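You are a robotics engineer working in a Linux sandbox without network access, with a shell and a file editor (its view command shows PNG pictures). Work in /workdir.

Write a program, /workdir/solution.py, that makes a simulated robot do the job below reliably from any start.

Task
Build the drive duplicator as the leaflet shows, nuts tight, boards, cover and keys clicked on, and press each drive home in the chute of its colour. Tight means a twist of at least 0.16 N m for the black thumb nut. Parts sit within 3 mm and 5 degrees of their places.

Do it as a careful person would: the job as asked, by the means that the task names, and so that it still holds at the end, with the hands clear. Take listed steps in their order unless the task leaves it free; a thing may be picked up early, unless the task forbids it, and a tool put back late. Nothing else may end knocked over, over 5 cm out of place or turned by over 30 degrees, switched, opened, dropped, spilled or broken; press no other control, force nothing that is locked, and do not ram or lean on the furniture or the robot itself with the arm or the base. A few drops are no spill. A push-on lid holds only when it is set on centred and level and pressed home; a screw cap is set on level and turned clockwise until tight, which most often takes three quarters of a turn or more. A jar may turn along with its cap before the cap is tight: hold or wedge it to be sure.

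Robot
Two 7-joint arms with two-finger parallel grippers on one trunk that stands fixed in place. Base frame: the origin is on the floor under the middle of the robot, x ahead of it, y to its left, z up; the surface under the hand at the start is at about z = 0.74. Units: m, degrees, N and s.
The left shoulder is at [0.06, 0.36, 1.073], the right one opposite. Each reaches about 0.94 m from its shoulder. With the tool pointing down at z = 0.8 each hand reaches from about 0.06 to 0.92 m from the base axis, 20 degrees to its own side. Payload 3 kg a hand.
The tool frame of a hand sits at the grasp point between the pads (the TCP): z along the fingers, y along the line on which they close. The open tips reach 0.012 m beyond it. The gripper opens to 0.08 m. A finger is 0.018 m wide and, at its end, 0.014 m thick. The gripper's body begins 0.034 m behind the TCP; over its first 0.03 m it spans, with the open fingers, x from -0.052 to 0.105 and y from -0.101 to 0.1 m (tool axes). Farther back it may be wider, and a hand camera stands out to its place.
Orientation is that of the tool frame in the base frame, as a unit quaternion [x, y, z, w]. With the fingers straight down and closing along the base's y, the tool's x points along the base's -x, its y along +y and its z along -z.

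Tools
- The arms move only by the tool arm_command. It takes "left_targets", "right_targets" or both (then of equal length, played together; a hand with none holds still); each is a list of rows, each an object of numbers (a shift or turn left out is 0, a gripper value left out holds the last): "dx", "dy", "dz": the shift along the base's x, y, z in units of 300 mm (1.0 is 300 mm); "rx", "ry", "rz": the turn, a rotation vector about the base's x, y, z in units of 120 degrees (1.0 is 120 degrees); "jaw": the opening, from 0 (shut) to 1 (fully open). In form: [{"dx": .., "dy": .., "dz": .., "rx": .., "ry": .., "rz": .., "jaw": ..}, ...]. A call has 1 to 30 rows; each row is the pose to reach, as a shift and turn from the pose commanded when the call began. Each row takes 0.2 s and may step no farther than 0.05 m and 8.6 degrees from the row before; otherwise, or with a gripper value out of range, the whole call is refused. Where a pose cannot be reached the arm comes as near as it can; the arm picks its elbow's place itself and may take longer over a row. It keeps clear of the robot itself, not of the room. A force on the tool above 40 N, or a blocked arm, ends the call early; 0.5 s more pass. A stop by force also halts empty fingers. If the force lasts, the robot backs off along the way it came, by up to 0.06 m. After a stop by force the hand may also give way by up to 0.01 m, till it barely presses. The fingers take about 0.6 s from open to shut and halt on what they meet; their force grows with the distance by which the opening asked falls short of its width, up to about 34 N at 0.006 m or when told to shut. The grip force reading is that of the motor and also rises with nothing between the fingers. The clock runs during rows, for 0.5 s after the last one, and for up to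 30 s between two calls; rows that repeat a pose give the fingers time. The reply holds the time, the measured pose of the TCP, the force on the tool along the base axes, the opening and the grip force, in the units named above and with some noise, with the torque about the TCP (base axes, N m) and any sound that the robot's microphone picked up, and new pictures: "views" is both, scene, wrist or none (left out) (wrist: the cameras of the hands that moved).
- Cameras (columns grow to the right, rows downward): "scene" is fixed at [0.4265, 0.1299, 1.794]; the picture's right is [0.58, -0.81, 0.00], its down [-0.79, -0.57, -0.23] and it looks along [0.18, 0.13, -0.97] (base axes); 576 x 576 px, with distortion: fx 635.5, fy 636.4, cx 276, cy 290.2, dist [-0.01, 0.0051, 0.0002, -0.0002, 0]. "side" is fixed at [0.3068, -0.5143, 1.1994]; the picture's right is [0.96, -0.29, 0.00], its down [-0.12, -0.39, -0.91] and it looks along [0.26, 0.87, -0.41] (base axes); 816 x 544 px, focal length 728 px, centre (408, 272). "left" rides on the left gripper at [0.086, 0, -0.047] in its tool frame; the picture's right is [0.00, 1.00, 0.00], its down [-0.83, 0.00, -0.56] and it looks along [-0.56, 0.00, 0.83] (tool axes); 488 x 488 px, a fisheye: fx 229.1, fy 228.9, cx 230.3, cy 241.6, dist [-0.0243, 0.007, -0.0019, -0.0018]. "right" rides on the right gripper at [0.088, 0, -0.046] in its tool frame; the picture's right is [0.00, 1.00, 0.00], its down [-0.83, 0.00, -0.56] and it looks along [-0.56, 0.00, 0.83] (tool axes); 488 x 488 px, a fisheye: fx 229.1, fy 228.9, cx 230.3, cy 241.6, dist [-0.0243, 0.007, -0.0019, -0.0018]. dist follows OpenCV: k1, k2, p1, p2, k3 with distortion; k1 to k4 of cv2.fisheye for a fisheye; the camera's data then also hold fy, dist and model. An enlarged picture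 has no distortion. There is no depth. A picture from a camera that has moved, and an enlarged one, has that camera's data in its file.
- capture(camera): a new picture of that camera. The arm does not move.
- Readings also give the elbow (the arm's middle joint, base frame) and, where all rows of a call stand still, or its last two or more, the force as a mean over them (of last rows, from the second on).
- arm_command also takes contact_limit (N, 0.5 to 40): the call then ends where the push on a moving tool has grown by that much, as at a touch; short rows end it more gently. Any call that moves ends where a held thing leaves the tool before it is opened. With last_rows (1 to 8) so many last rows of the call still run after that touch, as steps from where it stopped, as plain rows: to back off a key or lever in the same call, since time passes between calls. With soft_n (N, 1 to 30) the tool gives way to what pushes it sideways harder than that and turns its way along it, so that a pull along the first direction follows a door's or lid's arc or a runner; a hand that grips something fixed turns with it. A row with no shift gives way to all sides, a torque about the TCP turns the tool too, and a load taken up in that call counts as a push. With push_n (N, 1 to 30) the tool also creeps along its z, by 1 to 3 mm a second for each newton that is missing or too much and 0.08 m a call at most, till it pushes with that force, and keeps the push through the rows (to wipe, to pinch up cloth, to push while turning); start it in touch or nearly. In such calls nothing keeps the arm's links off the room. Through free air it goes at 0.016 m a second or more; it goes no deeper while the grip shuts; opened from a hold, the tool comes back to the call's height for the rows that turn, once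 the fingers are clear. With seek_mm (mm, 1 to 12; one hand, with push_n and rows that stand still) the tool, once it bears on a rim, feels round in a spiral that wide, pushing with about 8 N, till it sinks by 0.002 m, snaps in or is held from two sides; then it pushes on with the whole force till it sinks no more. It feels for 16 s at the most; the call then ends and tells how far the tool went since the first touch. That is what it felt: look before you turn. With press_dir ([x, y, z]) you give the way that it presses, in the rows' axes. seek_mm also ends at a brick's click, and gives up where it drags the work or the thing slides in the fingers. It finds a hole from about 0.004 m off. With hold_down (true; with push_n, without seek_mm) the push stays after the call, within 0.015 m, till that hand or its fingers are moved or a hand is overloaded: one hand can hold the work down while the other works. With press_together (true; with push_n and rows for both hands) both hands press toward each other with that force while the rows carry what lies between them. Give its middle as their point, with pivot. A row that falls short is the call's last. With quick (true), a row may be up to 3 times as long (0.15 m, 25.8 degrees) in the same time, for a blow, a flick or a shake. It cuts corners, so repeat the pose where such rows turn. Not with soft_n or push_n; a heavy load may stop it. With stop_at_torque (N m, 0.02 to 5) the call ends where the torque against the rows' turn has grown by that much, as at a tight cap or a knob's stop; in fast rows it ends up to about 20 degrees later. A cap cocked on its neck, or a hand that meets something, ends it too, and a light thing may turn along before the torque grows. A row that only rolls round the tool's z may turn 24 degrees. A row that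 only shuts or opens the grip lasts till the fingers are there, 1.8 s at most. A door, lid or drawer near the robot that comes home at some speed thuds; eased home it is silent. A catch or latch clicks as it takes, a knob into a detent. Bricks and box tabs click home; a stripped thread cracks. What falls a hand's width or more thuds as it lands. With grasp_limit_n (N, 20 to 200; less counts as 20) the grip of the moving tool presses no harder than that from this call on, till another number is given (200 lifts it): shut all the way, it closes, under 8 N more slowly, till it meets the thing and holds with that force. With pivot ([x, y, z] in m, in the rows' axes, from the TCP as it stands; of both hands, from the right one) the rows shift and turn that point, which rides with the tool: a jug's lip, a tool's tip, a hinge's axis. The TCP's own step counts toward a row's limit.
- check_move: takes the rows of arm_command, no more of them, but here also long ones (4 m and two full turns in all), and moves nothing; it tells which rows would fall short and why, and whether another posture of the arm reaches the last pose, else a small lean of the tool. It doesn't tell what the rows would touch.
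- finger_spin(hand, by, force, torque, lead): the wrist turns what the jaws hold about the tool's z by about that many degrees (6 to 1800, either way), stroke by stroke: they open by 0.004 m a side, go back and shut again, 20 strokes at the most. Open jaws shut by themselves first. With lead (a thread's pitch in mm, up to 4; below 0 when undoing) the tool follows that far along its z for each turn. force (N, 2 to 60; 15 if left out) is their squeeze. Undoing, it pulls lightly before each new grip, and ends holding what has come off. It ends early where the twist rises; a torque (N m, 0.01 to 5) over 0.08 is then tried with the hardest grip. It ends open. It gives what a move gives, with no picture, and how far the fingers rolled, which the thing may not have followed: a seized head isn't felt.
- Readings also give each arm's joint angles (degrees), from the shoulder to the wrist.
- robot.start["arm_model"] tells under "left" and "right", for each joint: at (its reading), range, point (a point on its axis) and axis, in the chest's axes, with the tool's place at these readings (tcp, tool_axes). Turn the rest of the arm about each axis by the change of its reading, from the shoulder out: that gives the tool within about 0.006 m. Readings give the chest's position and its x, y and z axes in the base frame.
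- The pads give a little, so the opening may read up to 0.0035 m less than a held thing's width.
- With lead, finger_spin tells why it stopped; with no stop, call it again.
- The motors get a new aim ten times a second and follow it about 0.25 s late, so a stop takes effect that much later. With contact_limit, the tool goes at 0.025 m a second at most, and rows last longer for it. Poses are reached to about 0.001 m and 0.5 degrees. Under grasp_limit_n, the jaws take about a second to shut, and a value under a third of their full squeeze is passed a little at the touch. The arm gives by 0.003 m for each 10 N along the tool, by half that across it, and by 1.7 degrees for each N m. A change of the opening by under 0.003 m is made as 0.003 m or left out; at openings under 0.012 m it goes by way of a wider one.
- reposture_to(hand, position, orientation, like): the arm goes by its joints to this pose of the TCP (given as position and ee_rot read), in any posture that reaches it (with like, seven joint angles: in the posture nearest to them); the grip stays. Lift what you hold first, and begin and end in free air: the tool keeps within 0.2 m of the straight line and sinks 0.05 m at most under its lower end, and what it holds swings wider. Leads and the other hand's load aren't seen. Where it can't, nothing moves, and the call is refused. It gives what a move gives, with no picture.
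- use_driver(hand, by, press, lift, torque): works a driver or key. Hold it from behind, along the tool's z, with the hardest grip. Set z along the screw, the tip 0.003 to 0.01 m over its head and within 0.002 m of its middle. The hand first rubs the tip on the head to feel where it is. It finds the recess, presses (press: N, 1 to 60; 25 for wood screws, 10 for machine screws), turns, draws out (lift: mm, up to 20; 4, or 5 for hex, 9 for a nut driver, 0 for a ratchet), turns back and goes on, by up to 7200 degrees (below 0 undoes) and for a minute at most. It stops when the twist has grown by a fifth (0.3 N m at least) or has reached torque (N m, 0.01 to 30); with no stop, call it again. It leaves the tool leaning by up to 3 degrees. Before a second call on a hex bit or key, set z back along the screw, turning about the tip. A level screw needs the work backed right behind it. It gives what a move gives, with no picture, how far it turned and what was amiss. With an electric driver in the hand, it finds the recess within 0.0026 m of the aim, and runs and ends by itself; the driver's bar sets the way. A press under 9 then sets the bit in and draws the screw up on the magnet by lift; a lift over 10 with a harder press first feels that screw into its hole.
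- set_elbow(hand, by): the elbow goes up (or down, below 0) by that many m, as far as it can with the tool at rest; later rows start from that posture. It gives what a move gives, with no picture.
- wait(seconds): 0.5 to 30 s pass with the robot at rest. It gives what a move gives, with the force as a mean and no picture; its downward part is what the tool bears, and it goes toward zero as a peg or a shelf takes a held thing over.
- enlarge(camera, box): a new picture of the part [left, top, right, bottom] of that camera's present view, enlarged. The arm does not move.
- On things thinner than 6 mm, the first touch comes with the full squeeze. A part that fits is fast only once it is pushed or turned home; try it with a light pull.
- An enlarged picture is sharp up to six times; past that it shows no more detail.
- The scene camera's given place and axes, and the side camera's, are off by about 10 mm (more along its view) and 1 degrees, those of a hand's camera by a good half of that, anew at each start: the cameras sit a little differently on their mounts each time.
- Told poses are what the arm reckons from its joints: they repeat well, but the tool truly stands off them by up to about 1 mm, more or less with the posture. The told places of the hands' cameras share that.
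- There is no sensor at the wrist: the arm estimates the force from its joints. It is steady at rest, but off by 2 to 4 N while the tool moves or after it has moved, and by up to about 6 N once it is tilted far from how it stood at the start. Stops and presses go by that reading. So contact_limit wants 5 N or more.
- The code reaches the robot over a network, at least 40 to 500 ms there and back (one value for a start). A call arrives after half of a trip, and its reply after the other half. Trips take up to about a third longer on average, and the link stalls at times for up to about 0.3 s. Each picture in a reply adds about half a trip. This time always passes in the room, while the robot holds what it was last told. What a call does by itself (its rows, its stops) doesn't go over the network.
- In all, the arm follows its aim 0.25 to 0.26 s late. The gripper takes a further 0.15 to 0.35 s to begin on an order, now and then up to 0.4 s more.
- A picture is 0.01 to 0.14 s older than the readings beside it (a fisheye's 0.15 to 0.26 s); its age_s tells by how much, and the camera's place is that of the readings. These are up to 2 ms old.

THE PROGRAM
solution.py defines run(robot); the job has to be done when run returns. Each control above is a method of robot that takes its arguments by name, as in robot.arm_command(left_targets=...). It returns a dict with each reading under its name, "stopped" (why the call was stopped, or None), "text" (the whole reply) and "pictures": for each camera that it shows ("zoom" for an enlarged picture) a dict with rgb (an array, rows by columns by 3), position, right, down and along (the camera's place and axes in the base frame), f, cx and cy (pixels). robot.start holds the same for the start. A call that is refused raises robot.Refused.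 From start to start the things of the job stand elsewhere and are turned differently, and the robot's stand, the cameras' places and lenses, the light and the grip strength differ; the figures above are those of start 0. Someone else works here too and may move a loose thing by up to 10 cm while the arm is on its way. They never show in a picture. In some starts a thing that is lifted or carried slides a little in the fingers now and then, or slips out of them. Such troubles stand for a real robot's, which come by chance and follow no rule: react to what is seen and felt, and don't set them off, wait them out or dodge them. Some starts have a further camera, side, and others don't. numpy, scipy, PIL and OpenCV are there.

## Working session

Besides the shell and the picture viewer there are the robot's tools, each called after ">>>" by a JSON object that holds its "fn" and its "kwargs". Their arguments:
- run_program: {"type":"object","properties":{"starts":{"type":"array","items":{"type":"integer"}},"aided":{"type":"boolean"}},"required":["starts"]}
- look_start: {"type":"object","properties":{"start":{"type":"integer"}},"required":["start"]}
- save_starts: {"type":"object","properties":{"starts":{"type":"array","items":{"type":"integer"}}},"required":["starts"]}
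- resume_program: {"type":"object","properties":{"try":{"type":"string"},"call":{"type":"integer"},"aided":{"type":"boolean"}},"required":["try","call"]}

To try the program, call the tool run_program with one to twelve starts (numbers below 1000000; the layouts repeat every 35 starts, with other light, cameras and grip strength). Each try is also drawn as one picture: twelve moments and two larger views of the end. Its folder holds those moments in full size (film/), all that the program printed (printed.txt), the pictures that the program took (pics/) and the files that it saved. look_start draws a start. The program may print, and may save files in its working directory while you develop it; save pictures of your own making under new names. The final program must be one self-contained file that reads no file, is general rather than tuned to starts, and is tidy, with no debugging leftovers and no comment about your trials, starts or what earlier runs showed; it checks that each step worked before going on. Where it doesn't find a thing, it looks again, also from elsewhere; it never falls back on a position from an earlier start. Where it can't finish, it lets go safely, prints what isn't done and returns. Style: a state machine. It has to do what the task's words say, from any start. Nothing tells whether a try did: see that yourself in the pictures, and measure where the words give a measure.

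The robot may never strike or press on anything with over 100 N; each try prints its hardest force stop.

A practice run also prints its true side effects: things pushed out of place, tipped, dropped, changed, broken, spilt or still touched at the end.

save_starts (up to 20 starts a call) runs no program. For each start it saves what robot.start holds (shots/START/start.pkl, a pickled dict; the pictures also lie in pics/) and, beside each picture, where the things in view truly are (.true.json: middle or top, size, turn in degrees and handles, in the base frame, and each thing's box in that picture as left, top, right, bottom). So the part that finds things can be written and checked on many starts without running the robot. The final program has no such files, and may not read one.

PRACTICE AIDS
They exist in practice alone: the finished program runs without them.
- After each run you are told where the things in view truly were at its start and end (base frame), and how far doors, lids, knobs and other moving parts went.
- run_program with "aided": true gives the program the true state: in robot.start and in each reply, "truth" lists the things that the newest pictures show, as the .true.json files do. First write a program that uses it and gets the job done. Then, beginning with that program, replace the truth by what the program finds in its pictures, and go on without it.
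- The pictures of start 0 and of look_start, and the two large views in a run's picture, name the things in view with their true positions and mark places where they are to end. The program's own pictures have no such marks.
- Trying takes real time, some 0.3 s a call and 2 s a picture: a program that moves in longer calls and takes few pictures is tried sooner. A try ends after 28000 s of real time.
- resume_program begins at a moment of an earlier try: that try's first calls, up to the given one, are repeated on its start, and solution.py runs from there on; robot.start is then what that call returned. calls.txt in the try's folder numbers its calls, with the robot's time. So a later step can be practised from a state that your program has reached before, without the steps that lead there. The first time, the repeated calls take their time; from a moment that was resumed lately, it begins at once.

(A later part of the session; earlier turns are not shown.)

```bash
cd /workdir; cat src/e_arm.py src/f_plan.py src/g_hand.py
```

```text
# ---------------------------------------------------------------- the arm's joints and links

class Arm:
    """One arm's kinematics. Its methods take and give many postures (rows of seven angles in degrees) at once."""

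    def __init__(self, hand, start):
        model = start["arm_model"][hand]
        chest = pose(start["chest position"], np.array(start["chest axes"]).T)
        self.side = 1 if hand == "left" else -1
        self.zero = np.array(model["at"], float)
        self.low, self.high = np.array(model["range"], float).T
        self.axis = unit(np.array(model["axis"]) @ chest[:3, :3].T)
        self.point = apply(chest, model["point"])
        u, _, vt = np.linalg.svd(np.array(model["tool_axes"]).T)
        self.tool = chest @ pose(model["tcp"], u @ vt)
        self.shoulder = self.point[0]

    def chain(self, q):
        """The joints' places, their axes and the tool's pose."""
        turn = np.radians(np.atleast_2d(q) - self.zero)
        R, p = np.tile(np.eye(3), (len(turn), 1, 1)), np.zeros((len(turn), 3))
        places, axes = [], []
        for axis, point, angle in zip(self.axis, self.point, turn.T[:, :, None, None]):
            places.append(R @ point + p)
            axes.append(R @ axis)
            K = np.cross(np.eye(3), axis)
            R = R @ (np.eye(3) + np.sin(angle) * K + (1 - np.cos(angle)) * (K @ K))
            p = places[-1] - R @ point
        T = np.tile(np.eye(4), (len(turn), 1, 1))
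        T[:, :3, :3], T[:, :3, 3] = R, p
        return np.stack(places, 1), np.stack(axes, 1), T @ self.tool

    def solve(self, poses, seed=None):
        """Postures with the elbow up that reach these poses, and by how many degrees they stay off the joints' ends."""
        poses = np.asarray(poses).reshape(-1, 4, 4)
        if seed is None:
            out = poses[:, :3, 3] - 0.21 * poses[:, :3, 2] - self.shoulder
            bearing = np.degrees(np.arctan2(out[:, 1], out[:, 0]))
            across = poses[:, :3, 1] - poses[:, :3, 2] * (poses[:, 2, 1] / (poses[:, 2, 2] - 1))[:, None]
            yaw = np.degrees(np.arctan2(-across[:, 0], across[:, 1]))
            q = np.tile([0.0, 10, 0, 110, 0, 60, 0], (len(poses), 1))
            q[:, 0], q[:, 6] = -self.side * bearing, wrap(self.side * (yaw - bearing) + 45) - 45
        else:
            q = np.array(np.broadcast_to(seed, (len(poses), 7)), float)
        for _ in range(20):
            places, axes, T = self.chain(q)
            turn = Rotation.from_matrix(poses[:, :3, :3] @ T[:, :3, :3].transpose(0, 2, 1)).as_rotvec()
            miss = np.hstack([poses[:, :3, 3] - T[:, :3, 3], 0.3 * turn])
            if np.abs(miss).max() < 0.02 * MM:
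                break
            J = np.concatenate([np.cross(axes, T[:, None, :3, 3] - places), 0.3 * axes], 2)
            inverse = J @ np.linalg.inv(J.transpose(0, 2, 1) @ J + 5e-5 * np.eye(6))
            step = (inverse @ miss[:, :, None])[:, :, 0]
            idle = unit(np.eye(7)[2] - (inverse @ J[:, 2, :, None])[:, :, 0])
            slope = np.sum(idle * SPRINGS * (np.radians(q) + step), 1) / (np.sum(idle ** 2 * SPRINGS, 1) + 0.2)
            step -= idle * slope[:, None]
            q += np.degrees(step / np.maximum(1, 2.5 * np.abs(step).max(1, keepdims=True)))
            q[:, 3] = np.maximum(q[:, 3], STRETCHED)
        ends = np.minimum(q - self.low, self.high - q)
        ends[:, 3] = np.minimum(ends[:, 3], q[:, 3] - STRETCHED)
        return q, np.where(np.abs(miss).max(1) < 0.5 * MM, ends.min(1), -1.0)

    def spheres(self, q):
        """Centres of the spheres that hold the links from the elbow to the flange; LINK_RADII has their radii."""
        places, axes, T = self.chain(q)
        elbow, wrist, pin = places[:, 3], places[:, 5], axes[:, 3]
        along, bulge = -self.side * axes[:, 4], -self.side * axes[:, 5]
        z = T[:, :3, 2]
        flange = T[:, :3, 3] - 0.207 * z
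        return np.stack([elbow + 0.05 * pin, elbow - 0.05 * pin, wrist - 0.3 * along, wrist - 0.22 * along,
                         wrist - 0.17 * along + 0.05 * bulge, wrist - 0.11 * along + 0.085 * bulge,
                         wrist - 0.06 * along + 0.09 * bulge, wrist + 0.075 * bulge, wrist,
                         flange - 0.035 * z, flange + 0.02 * z, flange + 0.07 * z], 1), T


STRETCHED = 28.0
SPRINGS = np.array([0, 0, 1, 0, 0.15, 0, 0])
LINK_RADII = np.array([60, 60, 65, 65, 50, 40, 42, 60, 60, 52, 52, 52]) * MM
# ---------------------------------------------------------------- what stands where, and how the hand gets past it

HAND_BOXES = MM * np.array([[(-19, -102, -45), (19, 102, -34)], [(-24, -104, -110), (24, 104, -45)],
                            [(-53, -30, -110), (45, 30, -45)], [(45, -20, -95), (108, 20, -48)]])
HAND_CORNERS = np.array([(x, y, z) for box in HAND_BOXES for x in box[:, 0] for y in box[:, 1] for z in box[:, 2]])
FINGER_BONUS = 3 * MM
LEAST_ROOM = 3.2 * MM
RELEASE = 3 * MM


def box_room(points, low, high):
    d = np.maximum(low - points, points - high)
    return np.linalg.norm(np.maximum(d, 0), axis=-1) + np.minimum(d.max(-1), 0)


def hand_room(points, opening):
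    """How far the hand is from these points, given in the tool's frame. The fingers may come nearer than the rest."""
    x, y, z = points.T
    across = np.abs(y) - opening / 2
    thickness = 13.5 * MM + 0.2 * (12 * MM - z)
    d = np.stack([np.abs(x) - 9 * MM, np.maximum(-across, across - thickness),
                  np.maximum(z - 12 * MM, -36 * MM - z)])
    room = np.linalg.norm(np.maximum(d, 0), axis=0) + np.minimum(d.max(0), 0) + FINGER_BONUS
    return min([room.min()] + [box_room(points, *box).min() for box in HAND_BOXES])


class Thing:
    def __init__(self, kind, T):
        self.kind, self.T, self.seat, self.relays = kind, T, None, 0


class Obstacles:
    """Points that the arm keeps away from, together with the table and the wall on the left."""

    def __init__(self, points, table, wall):
        self.points, self.table, self.wall = points, table, wall
        self.tall = points[points[:, 2] > table + 0.06]

    def near(self, T, reach):
        close = np.abs(self.points[:, :2] - T[:2, 3]).max(1) < reach
        return self.points[close & (self.points[:, 2] > T[2, 3] - reach + 0.1)]

    def hand(self, T, opening, load=None):
        """The room round the hand at the pose T, and round its load (a shape and its pose in the tool's frame)."""
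        corners = apply(T, HAND_CORNERS)
        room = min(corners[:, 2].min() - self.table, self.wall - corners[:, 1].max() - 5 * MM)
        points = self.near(T, 0.17)
        if len(points):
            room = min(room, hand_room(apply(inv(T), points), opening))
        if load:
            shape, at = load[0], T @ load[1]
            corners = apply(at, shape.corners)
            room = min(room, corners[:, 2].min() - self.table, self.wall - corners[:, 1].max())
            points = self.near(at, 0.15)
            if len(points):
                room = min(room, box_room(apply(inv(at), points), shape.low, shape.high).min())
        return room

    def links(self, centres):
        room = np.minimum(centres[:, 2] - self.table, self.wall - centres[:, 1])
        if len(self.tall):
            room = np.minimum(room, cdist(centres, self.tall).min(1))
        return (room - LINK_RADII).min() - 10 * MM


def pose_costs(arm, poses, rise):
    """What it costs in reach to go down by rise to each of these poses, and the postures at them."""
    q, low = arm.solve(poses)
    _, high = arm.solve([shifted(T, rise * UP) for T in poses], q)
    ends = np.minimum(low, high)
    return q, np.where(ends > 3, 4 * np.exp(-ends / 8) + (q[:, 4] / 90) ** 2, np.inf)


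def room_cost(arm, q, obstacles, opening, rise):
    """What it costs in room to go straight down by rise to the posture q."""
    centres, T = arm.spheres(q)
    room = obstacles.links(centres[0])
    for up in (0, 0.15, 0.4, 0.7, 1):
        room = min(room, obstacles.hand(shifted(T[0], up * rise * UP), opening))
        if room < LEAST_ROOM:
            return np.inf
    return 3 * math.exp((LEAST_ROOM - room) / (2 * MM))


class Approach:
    """How one hand can come down, in each of these grips, on a part that has one of the poses in places.

    The room is worked out only as needed. Tool poses at which something went wrong before cost more."""

    def __init__(self, hand, grips, places, obstacles, rise, picking, mishaps):
        self.hand, self.grips, self.places = hand, grips, places
        self.obstacles, self.rise, self.picking, self.known = obstacles, rise, picking, {}
        poses = np.array([at @ (grip.first if picking else grip.T) for grip in grips for at in places])
        q, costs = pose_costs(hand.arm, poses, rise)
        for T in mishaps:
            costs += 4 * (np.linalg.norm((poses - T)[:, :3] * (1, 1, 1, 25), axis=(1, 2)) < 0.6)
        self.postures, self.costs = q.reshape(len(grips), -1, 7), costs.reshape(len(grips), -1)

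    def best(self, number):
        """The cost, the part's pose and the posture of the best way to come down in this grip."""
        if number not in self.known:
            grip, best = self.grips[number], (np.inf, None, None)
            opening = grip.opening if self.picking else grip.width + RELEASE
            for i in np.argsort(self.costs[number]):
                cost, q = self.costs[number, i], self.postures[number, i]
                if cost < best[0]:
                    cost += room_cost(self.hand.arm, q, self.obstacles, opening, self.rise)
                    best = min(best, (cost, self.places[i], q), key=lambda way: way[0])
            self.known[number] = best
        return self.known[number]


class Plan:
    """The cheapest grip in which a hand can both pick a thing up and put it down."""

    def __init__(self, thing, pick, put, bar=np.inf):
        self.thing, self.hand, self.rise, self.cost = thing, pick.hand, put.rise, np.inf
        own = np.array([grip.cost for grip in pick.grips])
        bounds = own + pick.costs.min(1) + put.costs.min(1)
        for i in np.argsort(bounds):
            if bounds[i] < min(bar, self.cost) and pick.best(i)[0] < np.inf:
                cost = own[i] + pick.best(i)[0] + put.best(i)[0]
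                if cost < self.cost:
                    self.cost, self.grip = cost, pick.grips[i]
                    (_, self.start, self.first), (_, self.goal, self.last) = pick.best(i), put.best(i)


def cheapest(thing, picks, puts, bar=np.inf):
    """The best of the hands' plans that costs less than bar, or None."""
    best = None
    for pick, put in zip(picks, puts):
        plan = Plan(thing, pick, put, bar)
        if plan.cost < bar:
            best, bar = plan, plan.cost
    return best


def way(arm, q0, q1):
    """Postures that take the tool from q0 to q1 along a straight line, turning about the upright."""
    share = np.linspace(0, 1, 13)[:, None]
    along = arm.chain(q0 + share * (q1 - q0))[2]
    yaw = np.unwrap([yaw_of(T[:3, :3] @ DOWN) for T in along], period=360)
    A, B = (pose(along[i, :3, 3], rot_z(-yaw[i]) @ along[i, :3, :3]) for i in (0, -1))
    lean = math.degrees(math.acos(min(1.0, -max(A[2, 2], B[2, 2]))))
    n = math.ceil(max(np.linalg.norm(B[:3, 3] - A[:3, 3]) / 0.3, abs(yaw[-1] - yaw[0]) * lean / 3500,
                      np.abs(q1 - q0)[:6].max() / 70, 0.1))
    share = np.arange(1, n + 1) / n
    poses = [blend(A, B, s) for s in share]
    for T, s in zip(poses, share):
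        T[:3, :3] = rot_z(yaw[0] + s * (yaw[-1] - yaw[0])) @ T[:3, :3]
    even = q0 + share[:, None] * (q1 - q0)
    q, ends = arm.solve(poses, even)
    good = (ends > 2) & (np.abs(q - even).max(1) < 50)
    good[-1] = False
    return np.where(good[:, None], q, even)


def way_room(arm, postures, obstacles, opening, load):
    steps = [np.linspace(a, b, 2 + int(np.abs(b - a).max() / 5)) for a, b in zip(postures, postures[1:])]
    return min(min(obstacles.links(centres), obstacles.hand(T, opening, load))
               for centres, T in zip(*arm.spheres(np.vstack(steps))))


def raised(arm, q, height):
    """The posture with the tool at least that high, drawn in toward the shoulder as far as need be."""
    T = arm.chain(q)[2][0]
    if T[2, 3] > height - 15 * MM:
        return q
    inward = unit((arm.shoulder - T[:3, 3]) * [1, 1, 0])
    above, ends = arm.solve([shifted(T, (height - T[2, 3]) * UP + d * inward) for d in np.arange(8) * 0.02], q)
    return above[np.argmax(ends > 3)] if np.any(ends > 3) else q


def route(arm, q0, q1, obstacles, opening, load):
    """The postures by which the tool gets from q0 to q1 as low as is safe, and the room on that way."""
    wanted = min([25 * MM] + [0.7 * way_room(arm, [q, q], obstacles, opening, load) for q in (q0, q1)])
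    best = None
    for height in (0, 0.09, 0.13, 0.17, 0.21, 0.26, 0.31, 0.36):
        first, last = (raised(arm, q, obstacles.table + height) for q in (q0, q1))
        postures = [q0] + [first] * (first is not q0) + list(way(arm, first, last)) + [q1] * (last is not q1)
        room = way_room(arm, postures, obstacles, opening, load)
        if best is None or room > best[1]:
            best = postures[1:], room
        if room >= wanted:
            break
    return best
# ---------------------------------------------------------------- one hand with its camera

def finger_shape():
    """One finger, standing on its side: x away from the other finger, y along the tool's z."""
    s = Shape()
    s.solids.append(Solid([(0, -45), (27, -45), (14, 12), (0, 12)], -10.5, 10.5))
    return s.done()


def palm_shape():
    s = Shape()
    s.solids.append(Solid(rectangle(-20, 20, -102, 102), -110, -34))
    return s.done()


def pads_shape():
    """The edges of the black pads that the camera sees when the fingers are open."""
    s, front = Shape(0.7), (1, 0, 0)
    s.solids = PALM.solids
    for side in (-1, 1):
        s.edge((8.8, side * 49, -3.5), (8.8, side * 49, 8), front, front)
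        s.edge((8.8, side * 41, 9.3), (8.8, side * 48, 9.3), front, front)
        s.edge((7.5, side * 48.8, -5), (-7, side * 48.8, -5), -UP, -UP)
        s.edge((-8.8, side * 41, -5.25), (-8.8, side * 47.5, -5.25), -UP, -UP)
    return s.done()


GIVE = 0.4 * MM
FINGER, PALM = finger_shape(), palm_shape()
PADS = pads_shape()
FINGER_AXES = np.array([[0.0, 0, 1], [1, 0, 0], [0, 1, 0]])


class Trouble(Exception):
    """A step did not go as it should."""


class Hand:
    def __init__(self, robot, name, readings):
        self.robot, self.name, self.readings = robot, name, readings
        self.arm = Arm(name, robot.start)
        self.lens = View(robot.start["pictures"][name])
        self.mount = inv(self.pose) @ self.lens.told
        self.fix, self.grey = np.eye(4), PLATE_TONES
        self.aim, self.jaw = self.pose, OPEN
        self.thing, self.grip, self.hold, self.clicks = None, None, None, 0

    def read(self, what):
        return np.array(self.readings[self.name + "_" + what], float)

    @property
    def pose(self):
        return pose(self.read("position"), Rotation.from_quat(self.read("ee_rot")).as_matrix())

    @property
    def posture(self):
        return self.read("joint angles")

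    @property
    def width(self):
        return float(self.read("grip_width"))

    @property
    def load(self):
        return (self.thing.kind.shape, self.hold) if self.thing else None

    def call(self, control, **arguments):
        try:
            reply = getattr(self.robot, control)(**arguments)
        except self.robot.Refused as refusal:
            raise Trouble(f"{control} was refused: {refusal}")
        self.readings.update(reply)
        self.clicks += len(re.findall(r"heard:.*(snap|click)", reply["text"]))
        return reply

    def move(self, *goals, step=30 * MM, turn=7.0, rest=0, **options):
        """Goes straight through these poses; a number among them is an opening. Gives why it stopped short, or None."""
        path = [(self.aim, self.jaw)]
        for goal in goals:
            start, jaw = path[-1]
            if np.ndim(goal):
                length = np.linalg.norm(goal[:3, 3] - start[:3, 3])
                n = math.ceil(max(length / step, angle_between(start, goal) / turn, 0.1))
                path += [(blend(start, goal, (i + 1) / n), jaw) for i in range(n)]
            else:
                path.append((start, float(np.clip(goal, 0, OPEN))))
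        path = path[1:] + path[-1:] * rest
        for first in range(0, len(path), 30):
            rows = []
            for T, self.jaw in path[first:first + 30]:
                numbers = np.r_[(T[:3, 3] - self.aim[:3, 3]) / 0.3, np.degrees(rotvec(T @ inv(self.aim))) / 120,
                                self.jaw / OPEN]
                rows.append(dict(zip(("dx", "dy", "dz", "rx", "ry", "rz", "jaw"), numbers.tolist())))
            stopped = self.call("arm_command", **{self.name + "_targets": rows}, **options)["stopped"]
            self.aim = self.pose if stopped or "push_n" in options else T
            if stopped:
                return stopped
        return None

    def lift(self, by, **options):
        return self.move(shifted(self.aim, by * UP), **options)

    def push(self, force):
        """Presses down harder and harder, until a click or this force, and eases off again.

        The arm gives outward under the load, so its aim is led inward as it goes down."""
        start, idle, depth = self.aim, self.read("ft_force")[2], 0.0
        down = 0.28 * unit((self.arm.shoulder - start[:3, 3]) * [1, 1, 0]) - UP
        while not self.clicks and depth < 35 * MM:
            missing = force - (self.read("ft_force")[2] - np.clip(idle, -3, 3))
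            depth += np.clip(missing, 1, 12) * GIVE
            if self.move(shifted(start, depth * down), step=2 * MM, rest=2) or missing < 1:
                break
        self.move(pose(self.pose[:3, 3], start[:3, :3]), step=4 * MM, rest=1)

    def feel(self):
        """Bears lightly on the part and feels round for the way in. The stop at the end renews the arm's aim."""
        self.move(rest=2, push_n=10, press_dir=[0, 0, -1], seek_mm=4)

    def swing(self, q):
        """Goes by the joints to the posture q. Gives why it stopped short, or None."""
        T = self.arm.chain(q)[2][0]
        stopped = self.call("reposture_to", hand=self.name, position=T[:3, 3].tolist(), like=list(map(float, q)),
                            orientation=Rotation.from_matrix(T[:3, :3]).as_quat().tolist())["stopped"]
        self.aim = self.pose
        return stopped

    def settle(self):
        self.call("wait", seconds=0.5)

    def view(self, picture):
        view = View(picture)
        view.T, view.tool, view.grey = view.told @ self.fix, view.told @ inv(self.mount), self.grey
        view.screens = [(PALM, view.tool, MM)] + [
            (FINGER, view.tool @ place(yaw=yaw) @ pose((0, self.width / 2, 0), FINGER_AXES), 0.7 * MM) for yaw in HALF]
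        self.aim = view.tool
        return view

    def capture(self):
        return self.view(self.call("capture", camera=self.name)["pictures"][self.name])

    def enlarge(self, middle, half):
        half = int(np.clip(half, 41, 170))
        x, y = np.clip(middle, half, self.lens.size - half).astype(int).tolist()
        return self.view(self.call("enlarge", camera=self.name, box=[x - half, y - half, x + half, y + half])
                         ["pictures"]["zoom"])

    def look(self, points, margin=6 * MM, widest=200):
        """Enlarged pictures that together show these points, none over widest pixels of the camera's own."""
        self.lens.T = self.pose @ self.mount @ self.fix
        uv = self.lens.project(points)
        edge = margin * self.lens.f[0] / np.linalg.norm(points - self.lens.T[:3, 3], axis=1).min()
        span = np.ptp(uv, axis=0) + 1
        tile = ((uv - uv.min(0)) / span * np.ceil(span / widest)).astype(int) @ [1, 100]
        return [self.enlarge((part.min(0) + part.max(0)) / 2, np.ptp(part, axis=0).max() / 2 + edge)
                for part in (uv[tile == number] for number in np.unique(tile)) if len(part) > len(uv) / 30]
```

```bash
cd /workdir; cat src/h_find.py
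```

```text
# ---------------------------------------------------------------- searching the table for a shape

BINS = 12


def clear_of_hand(view, uv):
    """Which of these pixels show the table, not the hand."""
    if view.mask is None:
        view.mask = np.ones(view.rgb.shape[:2], np.uint8)
        for shape, T, _ in view.screens:
            corners = apply(inv(view.T) @ T, shape.solids[0].corners)
            lines = np.linspace(corners[:, None], corners[None], 9).reshape(-1, 3)
            seen = view.pixels(lines[lines[:, 2] > 0.2 * np.linalg.norm(lines, axis=1)])
            if len(seen) and (shape is FINGER or not view.model):
                cv2.fillConvexPoly(view.mask, cv2.convexHull(seen.astype(np.int32)), 0)
        view.mask = cv2.erode(view.mask, np.ones((9, 9), np.uint8), borderValue=0)
    return sample(view.mask, uv) * view.inside(uv) > 0


def edge_maps(views, height, low, high, cell):
    """For each direction, how clearly an edge crosses each cell of a level plane, and where that plane is seen."""
    x, y = (np.arange(a, b, cell) for a, b in zip(low, high))
    maps, seen = np.zeros((BINS, len(x), len(y)), np.float32), np.zeros((len(x), len(y)), bool)
    for view in views:
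        rim = np.array([(u, v) for u in (0, 0.5, 1) for v in (0, 0.5, 1)]) * view.size
        rays = view.rays(rim)
        rays[:, 2] = np.minimum(rays[:, 2], -0.1)
        ends = (view.T[:3, 3] + rays * (height - view.T[2, 3]) / rays[:, 2:])[:, :2]
        (i0, j0), (i1, j1) = (np.clip((f(ends, 0) - low) / cell, 0, seen.shape).astype(int) for f in (np.min, np.max))
        if min(i1 - i0, j1 - j0) < 8:
            continue
        uv = np.float32(view.project(np.stack(np.broadcast_arrays(x[i0:i1, None], y[j0:j1], height), -1)))
        valid = cv2.erode(clear_of_hand(view, uv).astype(np.uint8), np.ones((3, 3), np.uint8)) > 0
        blur = 0.5 * cell * view.f[0] / (view.T[2, 3] - height)
        flat = sample(smoothed(view, 0.7 if blur < 1 else 1.4 if blur < 2 else 2.8), uv)
        edges = directions(flat, 0.014) * valid[..., None]
        clearness = total(edges * edges) + 1e-9
        for k, angle in enumerate(np.arange(BINS) * 2 * np.pi / BINS):
            along = np.maximum(0, edges @ np.float32([-math.cos(angle), math.sin(angle)]))
            np.maximum(maps[k, i0:i1, j0:j1], along * along * along / clearness, out=maps[k, i0:i1, j0:j1])
        seen[i0:i1, j0:j1] |= valid
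    return maps, seen


def candidates(views, kind, foot, low, high, count):
    """The likeliest poses of a kind, by the rims of its top, within the corners low and high."""
    shape = kind.shape
    top = np.flatnonzero((shape.a[:, 2] - shape.b[:, 2] > 0.9) & (np.abs(shape.point[:, 2] - kind.top) < 4 * MM))
    top = top[np.linspace(0, len(top) - 1, 56).astype(int)]
    normal = shape.b[top, :2]
    points = shape.point[top, :2] + normal * shape.radius[top, None]
    radius = np.linalg.norm(points, axis=1).max()
    cell = 0.65 * MM + radius / 60
    edge = math.ceil(radius / cell) + 1
    low = np.asarray(low) - edge * cell
    maps, seen = edge_maps(views, foot + kind.top, low, np.asarray(high) + edge * cell, cell)
    crowd = cv2.blur(maps.mean(0), (9, 9))
    for edges in maps:
        edges[:] = np.where(seen, cv2.GaussianBlur(edges, (0, 0), 0.7) - crowd, 0.15)
    n, m = np.array(seen.shape) - 2 * edge
    best, turn = np.full((n, m), -1.0, np.float32), np.zeros((n, m))
    for yaw in [0] if kind.round else np.linspace(0, 180, round(2 * radius / cell), endpoint=False):
        R = rot_z(yaw)[:2, :2]
        bins = np.round((np.degrees(np.arctan2(normal[:, 1], normal[:, 0])) + yaw) * BINS / 180).astype(int) % BINS
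        score = np.zeros((n, m), np.float32)
        for k, (i, j) in zip(bins, edge + np.round(points @ R.T / cell).astype(int)):
            score += maps[k][i:i + n, j:j + m]
        turn[score > best] = yaw
        best = np.maximum(best, score)
    peaks = np.argwhere((best >= cv2.dilate(best, np.ones((9, 9), np.uint8))) & (best > 0.2 * len(top)))
    peaks = peaks[np.argsort(-best[tuple(peaks.T)])[:count]]
    return [(pose((*(low + (p + edge) * cell), foot), rot_z(turn[tuple(p)])), best[tuple(p)] / len(top)) for p in peaks]


def colours(view, kind, paint, T):
    """The tones of a patch of paint, or None where the view doesn't show it."""
    eye = apply(inv(T), view.T[:3, 3])
    uv = view.project(apply(T, paint.points))
    shown = clear_of_hand(view, uv) & (unit(eye - paint.points) @ paint.normal > 0.2)
    shown &= ~kind.shape.hides(paint.points, eye, -0.8 * MM)
    return tones(sample(view.rgb, uv[None, shown]))[0] - view.grey if shown.mean() > 0.5 else None


def likeness(views, kind, T, paints=None):
    """How well a kind's colours agree with the pictures, from 0 to 1. The best view counts, since others may glare."""
    matches = []
    for paint in paints or kind.paints:
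        found = [tones for tones in (colours(view, kind, paint, T) for view in views) if tones is not None]
        if found:
            matches.append(max(map(paint.agreement, found)))
    return np.mean(matches) if matches else 0.0


def showing(views, shape, T):
    """Those of the views that show some of the shape."""
    points = apply(T, np.vstack([shape.corners, shape.middle]))
    return [view for view in views if view.inside(view.project(points)).any()]


def alike(kind, A, B, distance=4 * MM, angle=6):
    """Whether two poses are about the same for a thing of this kind."""
    return np.linalg.norm(A[:3, 3] - B[:3, 3]) < distance and (
        kind.round or min(angle_between(A @ place(yaw=turn), B) for turn in kind.turns) < angle)


def appraise(sets, kind, T):
    """How well the sets of pictures, each taken from one place, bear out a kind near the pose T; and its pose."""
    shape, fits = kind.shape, []
    spread = (3, 3, 3, 1, 1, 3) if shape is DRIVE else (3, 3, 0.7, 0.3, 0.3, 3)
    for views in sorted(sets, key=lambda views: np.linalg.norm(views[0].T[:3, 3] - T[:3, 3]))[:3]:
        views = showing(views, shape, T)
        if any(clear_of_hand(view, view.project(apply(T, [kind.top * UP])))[0] for view in views):
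            rough, = sweep(views, shape, [T], lattice(np.eye(3)[:2], 4, 1))
            found, support = fit(views, shape, rough, spread, (1.5, 1.0, 0.7))
            fits.append((support * likeness(views, kind, found) ** 0.7, found))
    if not fits:
        return 0.0, T
    fits.sort(key=lambda found: -found[0])
    return np.mean([score for score, _ in fits[:2]]), fits[0][1]


def search(sets, kinds, low, high, count=6):
    """Sightings (score, kind, pose) of these kinds, which have one shape, between the corners low and high."""
    shape, sightings, tried = kinds[0].shape, [], []
    everywhere = [view for views in sets for view in views]
    for views in sets:
        below, reach = views[0].T[:2, 3], 0.85 * (views[0].T[2, 3] - TABLE)
        near, far = np.maximum(low, below - reach), np.minimum(high, below + reach)
        if np.any(far - near < 0.02):
            continue
        for T, _ in candidates(views, kinds[0], TABLE + 4 * MM * (shape is DRIVE), near, far, count):
            if any(alike(kinds[0], T, other, 2 * MM, 2) for other in tried):
                continue
            tried.append(T)
            for kind in kinds:
                for turned in [T @ place(yaw=yaw) for yaw in (HALF if len(kind.turns) == 1 else (0,))]:
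                    if likeness(showing(everywhere, shape, T), kind, turned) > 0.3:
                        score, found = appraise(sets, kind, turned)
                        sightings.append((score, kind, found))
    return sightings


def overlap(kind, T, other, at):
    """Whether two things at these poses would stand in each other."""
    return any(np.mean(box_room(apply(inv(B) @ A, a.skin), b.low, b.high) < 0) > 0.3
               for a, A, b, B in ((kind.shape, T, other.shape, at), (other.shape, at, kind.shape, T)))


def choose(sightings, wanted, taken=()):
    """The best sightings, as many of each kind as the list wanted names. Small things give way to large ones."""
    wanted, chosen = list(wanted), []
    for score, kind, T in sorted(sightings, key=lambda s: -s[0] - 2 * np.ptp(s[1].shape.corners, axis=0).max()):
        if score > 0.3 and kind in wanted and not any(overlap(kind, T, other.kind, other.T)
                                                      for other in chosen + list(taken)):
            wanted.remove(kind)
            chosen.append(Thing(kind, T))
    return chosen


def stereo(views, things):
    """Points above the table, apart from these things, in whole pictures that were taken side by side."""
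    first = views[0]
    known = np.zeros(first.rgb.shape[:2], np.uint8)
    for thing in things:
        for solid in thing.kind.shape.solids:
            hull = cv2.convexHull(first.project(apply(thing.T, solid.corners)).astype(np.int32))
            cv2.fillConvexPoly(known, hull, 1)
    uv = np.stack(np.meshgrid(*(np.arange(0, n, 2.0) for n in first.size)), -1)
    rays, eye = first.rays(uv), first.T[:3, 3]
    valid = (rays[..., 2] < -0.55) & ((rays @ first.tool[:3, :3]) @ (0.2, 0, 1) > 0.1) & clear_of_hand(first, uv)
    valid &= cv2.dilate(known, np.ones((13, 13), np.uint8))[::2, ::2] == 0
    rays /= -np.minimum(rays[..., 2:], -0.4)
    fine = np.float32(np.stack(np.meshgrid(*(np.arange(n) / 8 for n in first.size)), -1))

    def power(image):
        return cv2.blur(total(image * image), (7, 7))[::2, ::2]

    own, *rest = (image - cv2.GaussianBlur(image, (0, 0), 3) for image in (smoothed(view, 0.7) for view in views))
    detail = power(own)
    drops = 1 / np.linspace(1 / (eye[2] - TABLE + 0.04), 1 / (eye[2] - TABLE - 0.22), 80)
    costs = np.zeros((len(drops), *detail.shape), np.float32)
    for cost, drop in zip(costs, drops):
        for view, image in zip(views[1:], rest):
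            seen = sample(image, sample(np.float32(view.project(eye + drop * rays[::4, ::4])), fine))
            cost += power(own - seen) / (detail + 2e-4) / len(rest)
    best = np.clip(costs.argmin(0), 3, len(drops) - 4)
    far, before, at, after, near = (np.take_along_axis(costs, best[None] + k, 0)[0] for k in (-3, -1, 0, 1, 3))
    for k in range(-4, 5):
        np.put_along_axis(costs, np.clip(best[None] + k, 0, len(drops) - 1), 9, 0)
    valid &= (detail > 4e-4) & (at < 0.5) & (np.minimum(far, near) > at + 0.12) & (costs.min(0) > 1.5 * at + 0.08)
    level = best + np.clip(0.5 * (before - after) / np.maximum(before - 2 * at + after, 1e-6), -1, 1)
    points = eye + rays[valid] * np.interp(level[valid], np.arange(len(drops)), drops)[:, None]
    return points[points[:, 2] > TABLE + 8 * MM]


def columns(clouds, things):
    """Short posts under those points which two of the clouds agree on and none of these things explain."""
    points = np.vstack(clouds)
    witnesses = sum(cKDTree(cloud).query(points, distance_upper_bound=0.02)[0] < 1 for cloud in clouds)
    points = points[(witnesses > 1) & (cKDTree(points).query_ball_point(points, 7 * MM, return_length=True) >= 8)]
    for thing in things:
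        points = points[box_room(apply(inv(thing.T), points), thing.kind.shape.low, thing.kind.shape.high) > 10 * MM]
    cells = np.unique(np.round((points - TABLE * UP) / (7 * MM)), axis=0)
    cells = np.unique(np.vstack([cells, cells - (0, 0, 3), cells - (0, 0, 6)]), axis=0)
    return cells[cells[:, 2] > 0] * 7 * MM + TABLE * UP


def left_edge(wholes):
    """The y of the first long straight line on the left, where the mat ends before the wall, or None."""
    low, cell = np.array([0.62, 0.46]), 2 * MM
    maps, seen = edge_maps(wholes, TABLE, low, (0.9, 0.8), cell)
    share = maps[BINS // 2].sum(0) / np.maximum(seen.sum(0), 40)
    return low[1] + cell * np.argmax(share > 0.75) if share.max() > 0.75 else None


def calibrate(sets, wholes, guess):
    """Finds the error of the camera's mount from sets of pictures of the base and whole ones of the open fingers.

    Gives it together with the base's pose and the share of edges found."""
    spread = np.array([30, 30, 0.5, 0.1, 0.1, 10, 8, 8, 8, 0.8, 0.8, 0.8])
    seen = []
    for views in sets:
        for view in views:
            view.T = view.told
        for T, _ in candidates(views, BASE, TABLE, guess[:2, 3] - 0.04, guess[:2, 3] + 0.04, 1):
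            sight = unit(T[:3, 3] - views[0].T[:3, 3])
            poses = [shifted(T @ place(yaw=half + yaw), depth * MM * sight)
                     for half in HALF for yaw in (-1, 0, 1) for depth in range(-15, 16, 5)]
            poses = sweep(views, BASE.shape, poses, lattice(np.eye(3)[:2], 5, 1))
            seen.append((views[0], *best_fit(views, BASE.shape, poses, (3, 3, 4, 1, 1, 1))))
    if len(seen) < 3:
        return np.eye(4), guess, 0.0
    frame = max(seen, key=lambda found: found[2])[1]
    frame = pose((*frame[:2, 3], TABLE), rot_z(yaw_of(frame)))

    def base(x, view):
        return view.told @ inv(view.told @ twist(x[6:])) @ frame @ twist(x[:6])

    def pads(x, view):
        return view.told @ inv(view.told @ twist(x[6:])) @ view.tool

    def misses(x):
        return np.concatenate([0.3 * x / spread] + [untwist(inv(T) @ base(x, view)) * (2, 2, 1, 1, 1, 4) * support
                                                    for view, T, support in seen])

    rough = least_squares(lambda x: misses(x - 1), np.ones(12), loss="soft_l1", diff_step=1e-3).x - 1
    sights = [(view, BASE.shape, base) for views in sets for view in views]
    x, _ = adjust(sights, rough, spread, (1.5, 1, 0.7))
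    for view in map(copy.copy, wholes):
        view.T, view.screens = view.told, []
        sights.append((view, PADS, pads))
    x, support = adjust(sights, x, spread, (3, 2, 1.5, 1, 0.7, 0.5, 0.4))
    return twist(x[6:]), frame @ twist(x[:6]), support
```

```bash
cd /workdir; cat src/i_cell.py; cat dev/hooks.py dev/e10.py dev/lg.sh
```

```text
# ---------------------------------------------------------------- the table, and the hands' ways over it

TALLEST = 0.16
PARKS = {"left": (0.25, 0.38, 1.22), "right": (0.25, -0.48, 1.18)}
STATIONS = {"left": ((0.45, 0.36), (0.62, 0.2), (0.78, 0.38)), "right": ((0.45, -0.05), (0.76, 0.1), (0.74, -0.16))}
CORNERS = np.array([(0.22, -0.4), (1.05, 0.7)])
SEATS = [seat for step in LEAFLET for seat in step]
HOVER = 55 * MM
NEAR_EDGE = 0.335
RELAY_COST, ASIDE_COST, MOST_RELAYS = 7, 25, 3
RACK = Solid(rectangle(-63, 63, -26, 26), -4, 27)


class Station:
    """Pictures taken from one place above the table: enlarged ones, and whole ones from a little way apart."""

    def __init__(self, hand, steps):
        hand.settle()
        self.hand, self.wholes = hand, [hand.capture()]
        below = self.wholes[0].project(self.wholes[0].T[:3, 3] - UP)
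        self.zooms = [hand.enlarge(below + (x, y), 57) for x in (-100, 0, 100) for y in (-100, 0, 100)]
        start = hand.aim
        for step in steps:
            hand.move(shifted(start, step))
            hand.settle()
            self.wholes.append(hand.capture())


class Cell:
    """What is known of the table. Until it has been surveyed, the hands stay high and away from the wall."""

    def __init__(self, robot):
        readings = dict(robot.start)
        self.hands = [Hand(robot, name, readings) for name in HANDS]
        self.base, self.things, self.mishaps = None, [], []
        self.clutter, self.wall, self.surveyed = NO_POINTS, 0.545, False

    def seated(self):
        return [thing for thing in self.things if thing.seat]

    def assembly(self, without=None):
        """The base with all that is seated on it, as one shape."""
        shape = Shape()
        shape.add(BASE.shape, np.eye(4))
        for thing in self.seated():
            if thing is not without:
                shape.add(thing.kind.shape, inv(self.base.T) @ thing.T, 0.4)
        return shape.done()

    def move_base(self, T):
        for thing in self.seated():
            thing.T = T @ inv(self.base.T) @ thing.T
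        self.base.T = T

    def obstacles(self, without=None):
        if not self.surveyed:
            return Obstacles(NO_POINTS, TABLE + TALLEST, self.wall)
        skins = [apply(thing.T, thing.kind.shape.skin) for thing in self.things + [self.base] if thing is not without]
        return Obstacles(np.vstack(skins + [self.clutter]), TABLE, self.wall)

    def screens(self, thing):
        """The things near this one, which may hide some of it."""
        return [(other.kind.shape, other.T, 0.5 * MM) for other in self.things
                if other is not thing and np.linalg.norm(other.T[:3, 3] - thing.T[:3, 3]) < 0.2]

    # ---- ways

    def travel(self, hand, q):
        """Takes a hand to the posture q, with the other one out of its way."""
        for other in self.hands:
            if other is not hand:
                self.park(other)
        self.follow(hand, q)

    def park(self, hand):
        spot = pose(PARKS[hand.name], DOWN)
        if np.linalg.norm(hand.pose[:3, 3] - spot[:3, 3]) > 0.03:
            self.follow(hand, hand.arm.solve(spot)[0][0])

    def follow(self, hand, q):
        postures, _ = route(hand.arm, hand.posture, q, self.obstacles(hand.thing), hand.width, hand.load)
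        for posture in postures:
            stopped = hand.swing(posture)
            if stopped:
                raise Trouble(f"the {hand.name} arm stopped on its way: {stopped}")

    def viewpoints(self, hand, target, distance, pitch, tilt):
        """Postures, the easiest first, in which the camera is that far from target and tilt degrees off its upright."""
        yaws = np.arange(-180, 180, 20)
        poses = [pose(target + distance * rot_z(yaw) @ rot_y(-tilt) @ UP - R @ hand.mount[:3, 3], R)
                 for yaw, R in ((yaw, tool_down(yaw, pitch)) for yaw in yaws)]
        postures, ends = hand.arm.solve(poses)
        obstacles = self.obstacles(hand.thing)
        cost = np.abs(postures[:, 4]) - np.minimum(ends, 40)
        return [postures[i] for i in np.argsort(cost) if ends[i] > 12 and abs(postures[i, 4]) < 70
                and way_room(hand.arm, [postures[i]] * 2, obstacles, OPEN, None) > 15 * MM]

    # ---- looking over the table

    def overview(self, spots, steps=()):
        """Stations above these spots (hand, place), as far as they can be reached."""
        stations = []
        for hand, spot in spots:
            postures = self.viewpoints(hand, np.r_[spot, TABLE], 0.4, -20, 0)
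            if postures:
                self.travel(hand, postures[0])
                if hand.width < 0.9 * OPEN and not hand.thing:
                    hand.move(OPEN)
                stations.append(Station(hand, [np.multiply(step, (1, hand.arm.side, 1)) for step in steps]))
        return stations

    def all_spots(self):
        return [(hand, spot) for hand in self.hands for spot in STATIONS[hand.name]]

    def orbit(self, hand):
        """Sets of pictures of the base from all round it."""
        sets, target = [], apply(self.base.T, BASE.shape.middle)
        rounds = [sorted(self.viewpoints(hand, target, 0.31, pitch, tilt), key=lambda q: q[6])
                  for pitch, tilt in ((-20, 0), (5, 25))]
        postures = [found[i] for found in rounds if found for i in {0, len(found) // 2, len(found) - 1}]
        for q in sorted(postures, key=lambda q: q[6]):
            self.travel(hand, q)
            hand.settle()
            sets.append(hand.look(apply(self.base.T, BASE.shape.corners), 15 * MM, 150))
        return sets

    def tune(self, hand, stations):
        """Learns the mount and the colours of a hand's camera from the base, and corrects its pictures."""
        sets, own = self.orbit(hand), [station for station in stations if station.hand is hand]
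        fix, T, support = calibrate(sets, [station.wholes[0] for station in own], self.base.T)
        if support < 0.5:
            raise Trouble(f"the {hand.name} camera did not make out the base")
        hand.fix, self.base.T = fix, T
        for view in sum(sets + [station.wholes + station.zooms for station in own], []):
            view.T = view.told @ fix
        plate = [colours(view, BASE, BASE.paints[0], T) for view in sum(sets, [])]
        hand.grey = hand.grey + np.median(np.vstack([tones for tones in plate if tones is not None] or [[0, 0, 0]]), 0)
        for station in own:
            for view in station.zooms:
                view.grey = hand.grey

    def missing(self):
        kinds = [seat.kind for seat in SEATS]
        for thing in self.things:
            kinds.remove(thing.kind)
        return kinds

    def gather(self, stations):
        """Seeks the kinds that are missing in these stations' pictures."""
        sets, wanted, sightings = [station.zooms for station in stations], self.missing(), []
        for shape in dict.fromkeys(kind.shape for kind in wanted):
            sightings += search(sets, [kind for kind in dict.fromkeys(wanted) if kind.shape is shape], *CORNERS)
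        for thing in choose(sightings, wanted, self.things + [self.base]):
            if thing.kind.shape is DRIVE:
                views = showing(sum(sets, []), DRIVE, thing.T)
                thing.T = max((thing.T @ place(yaw=half) for half in HALF),
                              key=lambda T: likeness(views, thing.kind, T, DRIVE_SIDES) + 0.4 * np.sign(T[0, 1]))
            self.things.append(thing)

    def survey(self):
        """Finds the base, the parts, the wall and whatever else stands on the table."""
        stations = self.overview(self.all_spots(), [(0, -0.045, 0), (-0.045, 0, 0)])
        bases = choose(search([station.zooms for station in stations], [BASE], *CORNERS, 1), [BASE])
        if not bases:
            raise Trouble("the base was not found")
        self.base, self.things = bases[0], []
        for hand in self.hands[::-1]:
            self.tune(hand, stations)
        self.gather(stations)
        clouds = [stereo(station.wholes, self.things + [self.base]) for station in stations]
        racks = [apply(thing.T, RACK.skin()) for thing in self.things if thing.kind.shape is DRIVE]
        self.clutter = np.vstack([columns(clouds, self.things + [self.base])] + racks)
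        edge = left_edge([view for station in stations for view in station.wholes])
        self.wall, self.surveyed = edge + 0.028 if edge else self.wall, True

    def confirm(self, stations):
        """Finds the base anew in these stations' pictures, and forgets the loose things that have left their places."""
        sets = [station.zooms for station in stations]

        def covered(thing):
            return any(np.linalg.norm((views[0].T - thing.T)[:2, 3]) < 0.22 for views in sets)

        if covered(self.base):
            whole = Kind(BASE.name, self.assembly(), 7, BASE.paints)
            poses = [self.base.T] + [T @ place(yaw=half) for views in sets for half in HALF for T, _ in
                                     candidates(views, BASE, TABLE, self.base.T[:2, 3] - 0.13, self.base.T[:2, 3] + 0.13, 1)]
            score, T = max((appraise(sets, whole, T) for T in poses if angle_between(T, self.base.T) < 100),
                           key=lambda found: found[0])
            if score > 0.3:
                self.move_base(T)
        held = [hand.thing for hand in self.hands]
        for thing in [thing for thing in self.things if not thing.seat and thing not in held and covered(thing)]:
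            score, thing.T = appraise(sets, thing.kind, thing.T)
            if score < 0.35:
                self.things.remove(thing)

    def refresh(self, spot):
        """Looks again round this spot, and over the whole table if something is missing."""
        spot = np.clip(spot, (0.42, -0.2), (0.8, self.wall - 0.2))
        hand = self.hands[0 if spot[1] > 0.1 else 1]
        for spots in ([(hand, spot), (hand, spot - (0.09, 0.06 * hand.arm.side))], self.all_spots()):
            stations = self.overview(spots)
            self.confirm(stations)
            self.gather(stations)
            if not self.missing():
                break

    # ---- choosing a grip

    def approaches(self, thing, T, rise, picking=False, grips=None, turns=None):
        """Each hand's ways to a thing, were it at the pose T."""
        obstacles = self.obstacles(thing)
        if picking:
            obstacles = Obstacles(np.vstack([obstacles.points, apply(T, thing.kind.shape.skin)]), TABLE, self.wall)
        places = [T @ place(yaw=turn) for turn in turns or thing.kind.turns]
        return [Approach(hand, grips or thing.kind.grips, places, obstacles, rise, picking, self.mishaps)
                for hand in self.hands]

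    def free_places(self, thing):
        """For each of a few spots with room for this thing and the fingers, the poses in which it could lie there.

        Low parts go where both hands reach. A drive goes near the robot, as far from all else as can be."""
        radius = np.linalg.norm(thing.kind.shape.corners[:, :2], axis=1).max()
        grid = np.stack(np.meshgrid(np.arange(NEAR_EDGE + radius, 0.78, 0.02), np.arange(-0.4, self.wall - 0.12, 0.02)),
                        -1).reshape(-1, 2)
        room = cKDTree(self.obstacles(thing).points[:, :2]).query(grid)[0] - radius
        near, enough = ((0.35, -0.1), 0.11) if thing.kind.shape is DRIVE else ((0.5, 0.12), 0.045)
        order = np.argsort(np.linalg.norm(grid - near, axis=1) - 8 * np.minimum(room, enough))
        spots = []
        for i in order[room[order] > 5 * MM]:
            if len(spots) < 6 and all(np.linalg.norm(grid[i] - spot) > 0.07 for spot in spots):
                spots.append(grid[i])
        yaws = {1: range(0, 360, 45), 2: range(0, 180, 30)}.get(len(thing.kind.turns), [0])
        return [[pose((*spot, TABLE), rot_z(yaw)) for yaw in yaws] for spot in spots]

    def relay(self, thing, picks, puts, bar):
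        """The first of two moves, together cheaper than bar, that take a thing to its seat by way of a free spot."""
        best = None
        if not cheapest(thing, picks, picks, bar) or not cheapest(thing, puts, puts, bar):
            return None
        for places in self.free_places(thing):
            for T in places:
                second = cheapest(thing, self.approaches(thing, T, HOVER, True), puts, bar - RELAY_COST)
                first = second and cheapest(thing, picks, self.approaches(thing, T, 20 * MM),
                                            bar - RELAY_COST - second.cost)
                if first:
                    best, bar = first, RELAY_COST + first.cost + second.cost
            if best:
                best.cost = bar
                break
        return best

    def seatings(self, thing, seat):
        """Each hand's ways to set a thing into a seat. A nut is turned with the hand upright, from a fixed start."""
        puts = self.approaches(thing, shifted(self.base.T @ seat.T, seat.rest * UP), seat.entry - seat.rest + 10 * MM,
                               turns=HALF if seat.kind is NUT else None)
        for put in puts:
            put.costs[[grip.askew and seat.kind.shape is not DRIVE for grip in put.grips]] = np.inf
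            put.costs[1:] += np.inf if seat.kind is NUT else 0
        return puts

    def fitting(self, seats):
        """The best next move toward filling one of these seats: its cost, its plan, and the seat if it ends there."""
        best, pairs = (np.inf, None, None), []
        for seat in seats:
            for thing in self.things:
                if thing.kind is seat.kind and not thing.seat:
                    pairs.append((thing, self.approaches(thing, thing.T, HOVER, True), self.seatings(thing, seat)))
                    plan = cheapest(*pairs[-1], best[0])
                    best = (plan.cost, plan, seat) if plan else best
        for thing, picks, puts in pairs:
            plan = best[0] > RELAY_COST + 2 and thing.relays < MOST_RELAYS and self.relay(thing, picks, puts, best[0])
            best = (plan.cost, plan, None) if plan else best
        return best

    def aside(self, thing):
        """The plan that takes a thing to a free spot, or None."""
        picks = self.approaches(thing, thing.T, HOVER, True)
        for places in self.free_places(thing):
            plan = cheapest(thing, picks, [Approach(hand, thing.kind.grips, places, self.obstacles(thing), 20 * MM,
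                                                    False, []) for hand in self.hands])
            if plan:
                return plan
        return None

    def plan(self, seats):
        """The next move and the seat in which it ends, if any. Drives that block the way are set aside first."""
        cost, plan, seat = self.fitting(seats)
        drives = [thing for thing in self.things
                  if thing.kind.shape is DRIVE and not thing.seat and thing.relays < MOST_RELAYS]
        if cost > ASIDE_COST and seats[0].kind.shape is not DRIVE:
            for blockers in [[drive] for drive in drives] + [drives] * (len(drives) > 1):
                trial = copy.copy(self)
                trial.things = [thing for thing in self.things if thing not in blockers]
                if trial.fitting(seats)[0] < cost - ASIDE_COST:
                    plans = [found for found in map(self.aside, blockers) if found]
                    if plans:
                        return min(plans, key=lambda found: found.cost), None
        return plan, seat

import pickle, time, os
NAMES={'duplicator base':BASE,'orange drive chute':ORANGE_CHUTE,'teal drive chute':TEAL_CHUTE,'clamp bar':CLAMP,'connector board':CONNECTOR,'target drive':ORANGE_DRIVE,'source drive':TEAL_DRIVE,'black thumb nut':NUT,'switch board':SWITCH,'display module':DISPLAY,'switch cover':COVER,'white key cap':WHITE_KEY,'red key cap':RED_KEY,'yellow key cap':YELLOW_KEY}
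def things_of(tr): return [Thing(NAMES[t['name']],pose([*t['centre'][:2],t['foot_top_z'][0]],rot_z(t['yaw']))) for t in tr if t['name'] in NAMES]
class DEV:
    n=0; calls=0; tag='x'; truth={}; log=open('log.txt','w'); t0=time.time(); seen=[]; keep=True; survey=False
def note(*a):
    print(*[np.round(x,2) if isinstance(x,np.ndarray) else ('%.2f'%x if isinstance(x,float) else x) for x in a],file=DEV.log,flush=True)
def extra(r):
    return ' | '.join(l for l in r['text'].split('\n') if l.strip() and not l.startswith(('left_','right_','chest','clock','left joints','right joints','stops so','hardest','stopped in')))
_call=Hand.call
def call(self,control,**a):
    try: r=_call(self,control,**a)
    except Trouble as e:
        note('   REFUSED',control,str(e)[:200]); raise
    DEV.calls+=1
    if 'truth' in r: DEV.seen=r['truth']
    if control not in('enlarge','capture','wait') and (DEV.tag!='tighten' or extra(r)):
        o={k:v for k,v in a.items() if k not in('hand','position','orientation','like') and 'targets' not in k}
        note('   #%d %.1f %s %s'%(DEV.calls,r['clock'],self.name[0],control[:4]),o or '',np.round(self.pose[:3,3]*1000,1),'F',np.round(self.read('ft_force'),1),'w%.1f'%(self.width*1000),'g%.0f'%self.read('gripper_force'),extra(r)[:400])
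    return r
Hand.call=call
_view=Hand.view
def view(self,picture):
    v=_view(self,picture); v.n=DEV.n
    if DEV.keep and (DEV.tag!='survey' or DEV.survey):
        pic=dict(picture); pic['rgb']=cv2.imencode('.webp',np.ascontiguousarray(pic['rgb']),[cv2.IMWRITE_WEBP_QUALITY,101 if DEV.keep=='exact' else 97])[1]
        pickle.dump(dict(tag=DEV.tag,cam=self.name,pic=pic,fix=self.fix,tool=v.tool,w=self.width,truth=DEV.seen,screens=[(s is PALM,T,g) for s,T,g in v.screens]),open('p%03d_%s.pkl'%(DEV.n,DEV.tag),'wb'))
    DEV.n+=1
    return v
Hand.view=view

def true_pose(kind,T):
    c=[t for t in DEV.seen if NAMES.get(t['name']) is kind]
    if not c: return None
    m=apply(T,kind.shape.middle); t=min(c,key=lambda t:np.linalg.norm(np.subtract(t['centre'],m)))
    d=(np.r_[t['centre'][:2],t['foot_top_z'][0]]-np.r_[m[:2],T[2,3]])/MM
    y=0. if kind.round else min((wrap(t['yaw']-yaw_of(T)+u) for u in kind.turns),key=abs)
    return 'true-est %s y%.1f foot%.1f'%(np.round(d,1),y,(t['foot_top_z'][0]-TABLE)/MM)
def report(self,what,T,*a):
    note(' ',what,*a,true_pose(self.plan.thing.kind,T) or '',*(['base',true_pose(BASE,self.cell.base.T)] if what=='align' else []))
Job.report=report
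def _wrap(name):
    f=getattr(Job,name)
    def g(self,*a):
        DEV.tag=name
        if name=='sight':
            p=self.plan; note('==',p.thing.kind.name,'->',self.seat.name if self.seat else 'spot',p.hand.name,'cost',float(p.cost),'w',p.grip.width*1e3,'at',(p.grip.T[:3,3]/MM).round(0),'z',p.grip.T[:3,2],'askew',round(angle_between(p.grip.T,p.grip.first)),'call',DEV.calls,'pic',DEV.n,'t %.0f'%(time.time()-DEV.t0))
        try: return f(self,*a)
        except Trouble as e:
            note('!! TROUBLE in',name,':',e); raise
    g.__name__=name
    setattr(Job,name,g)
for _n in ('survey','choose','sight','pick','carry','set_down','align','insert','tighten','inspect','press','recover','put_aside','give_up','review','finish','resurvey'):
    if hasattr(Job,_n): _wrap(_n)

import hashlib
KINDS={k.name:k for k in NAMES.values()}
def cache_file(st):
    return '/workdir/dev/cache/%s.pkl'%hashlib.md5(repr(np.round(np.r_[st['left_position'],st['right_position'],st['pictures']['scene']['position']],3).tolist()).encode()).hexdigest()[:10]
def cached_survey():
    _survey=Cell.survey
    def survey(self):
        st=self.hands[0].robot.start
        f=cache_file(st)
        if not os.path.exists(f):
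            _survey(self)
            pickle.dump(dict(things=[(t.kind.name,t.T) for t in [self.base]+self.things],clutter=self.clutter,wall=self.wall,hands=[(h.fix,h.grey) for h in self.hands]),open(f,'wb'))
            return
        C=pickle.load(open(f,'rb')); self.base,*self.things=[Thing(KINDS[n],T) for n,T in C['things']]
        self.clutter,self.wall,self.surveyed=C['clutter'],C['wall'],True
        for h,(h.fix,h.grey) in zip(self.hands,C['hands']): pass
    Cell.survey=survey
def in_base(kind,T):
    b=[t for t in DEV.seen if 'base' in t['name']]; c=[t for t in DEV.seen if NAMES.get(t['name']) is kind]
    if not b or not c: return ''
    t=min(c,key=lambda t:np.linalg.norm(np.subtract(t['centre'],T[:3,3]))); B=pose([*b[0]['centre'][:2],TABLE],rot_z(b[0]['yaw']))
    return 'inB %s y%.1f'%(np.round(apply(inv(B),[*t['centre'][:2],t['foot_top_z'][0]])/MM,1),wrap(t['yaw']-b[0]['yaw']))
def report(self,what,T,*a):
    k=self.thing.kind
    note(' ',what,*a,true_pose(k,T) or '',*(['base',true_pose(BASE,self.cell.base.T)] if what in('align','spin') else [in_base(k,T)] if what!='sight' else []))
Job.report=report
cached_survey()
#!/bin/bash
# usage: lg.sh run start [from-pattern] [n]
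f=$(ls -d /workdir/runs/$(printf %03d $1)_start$2)/log.txt
sed -n "/${3:-==}/,\$p" $f | grep -v -E "repo  .*g[0-9]+ $" | sed -E "s/'contact_limit': 7.0/cl/; s/, 'press_dir': \[0, 0, -1\]//; s/ +/ /g; s/\[ /[/g; s/ \]/]/g" | head -${4:-60} | cut -c1-${5:-260}
```

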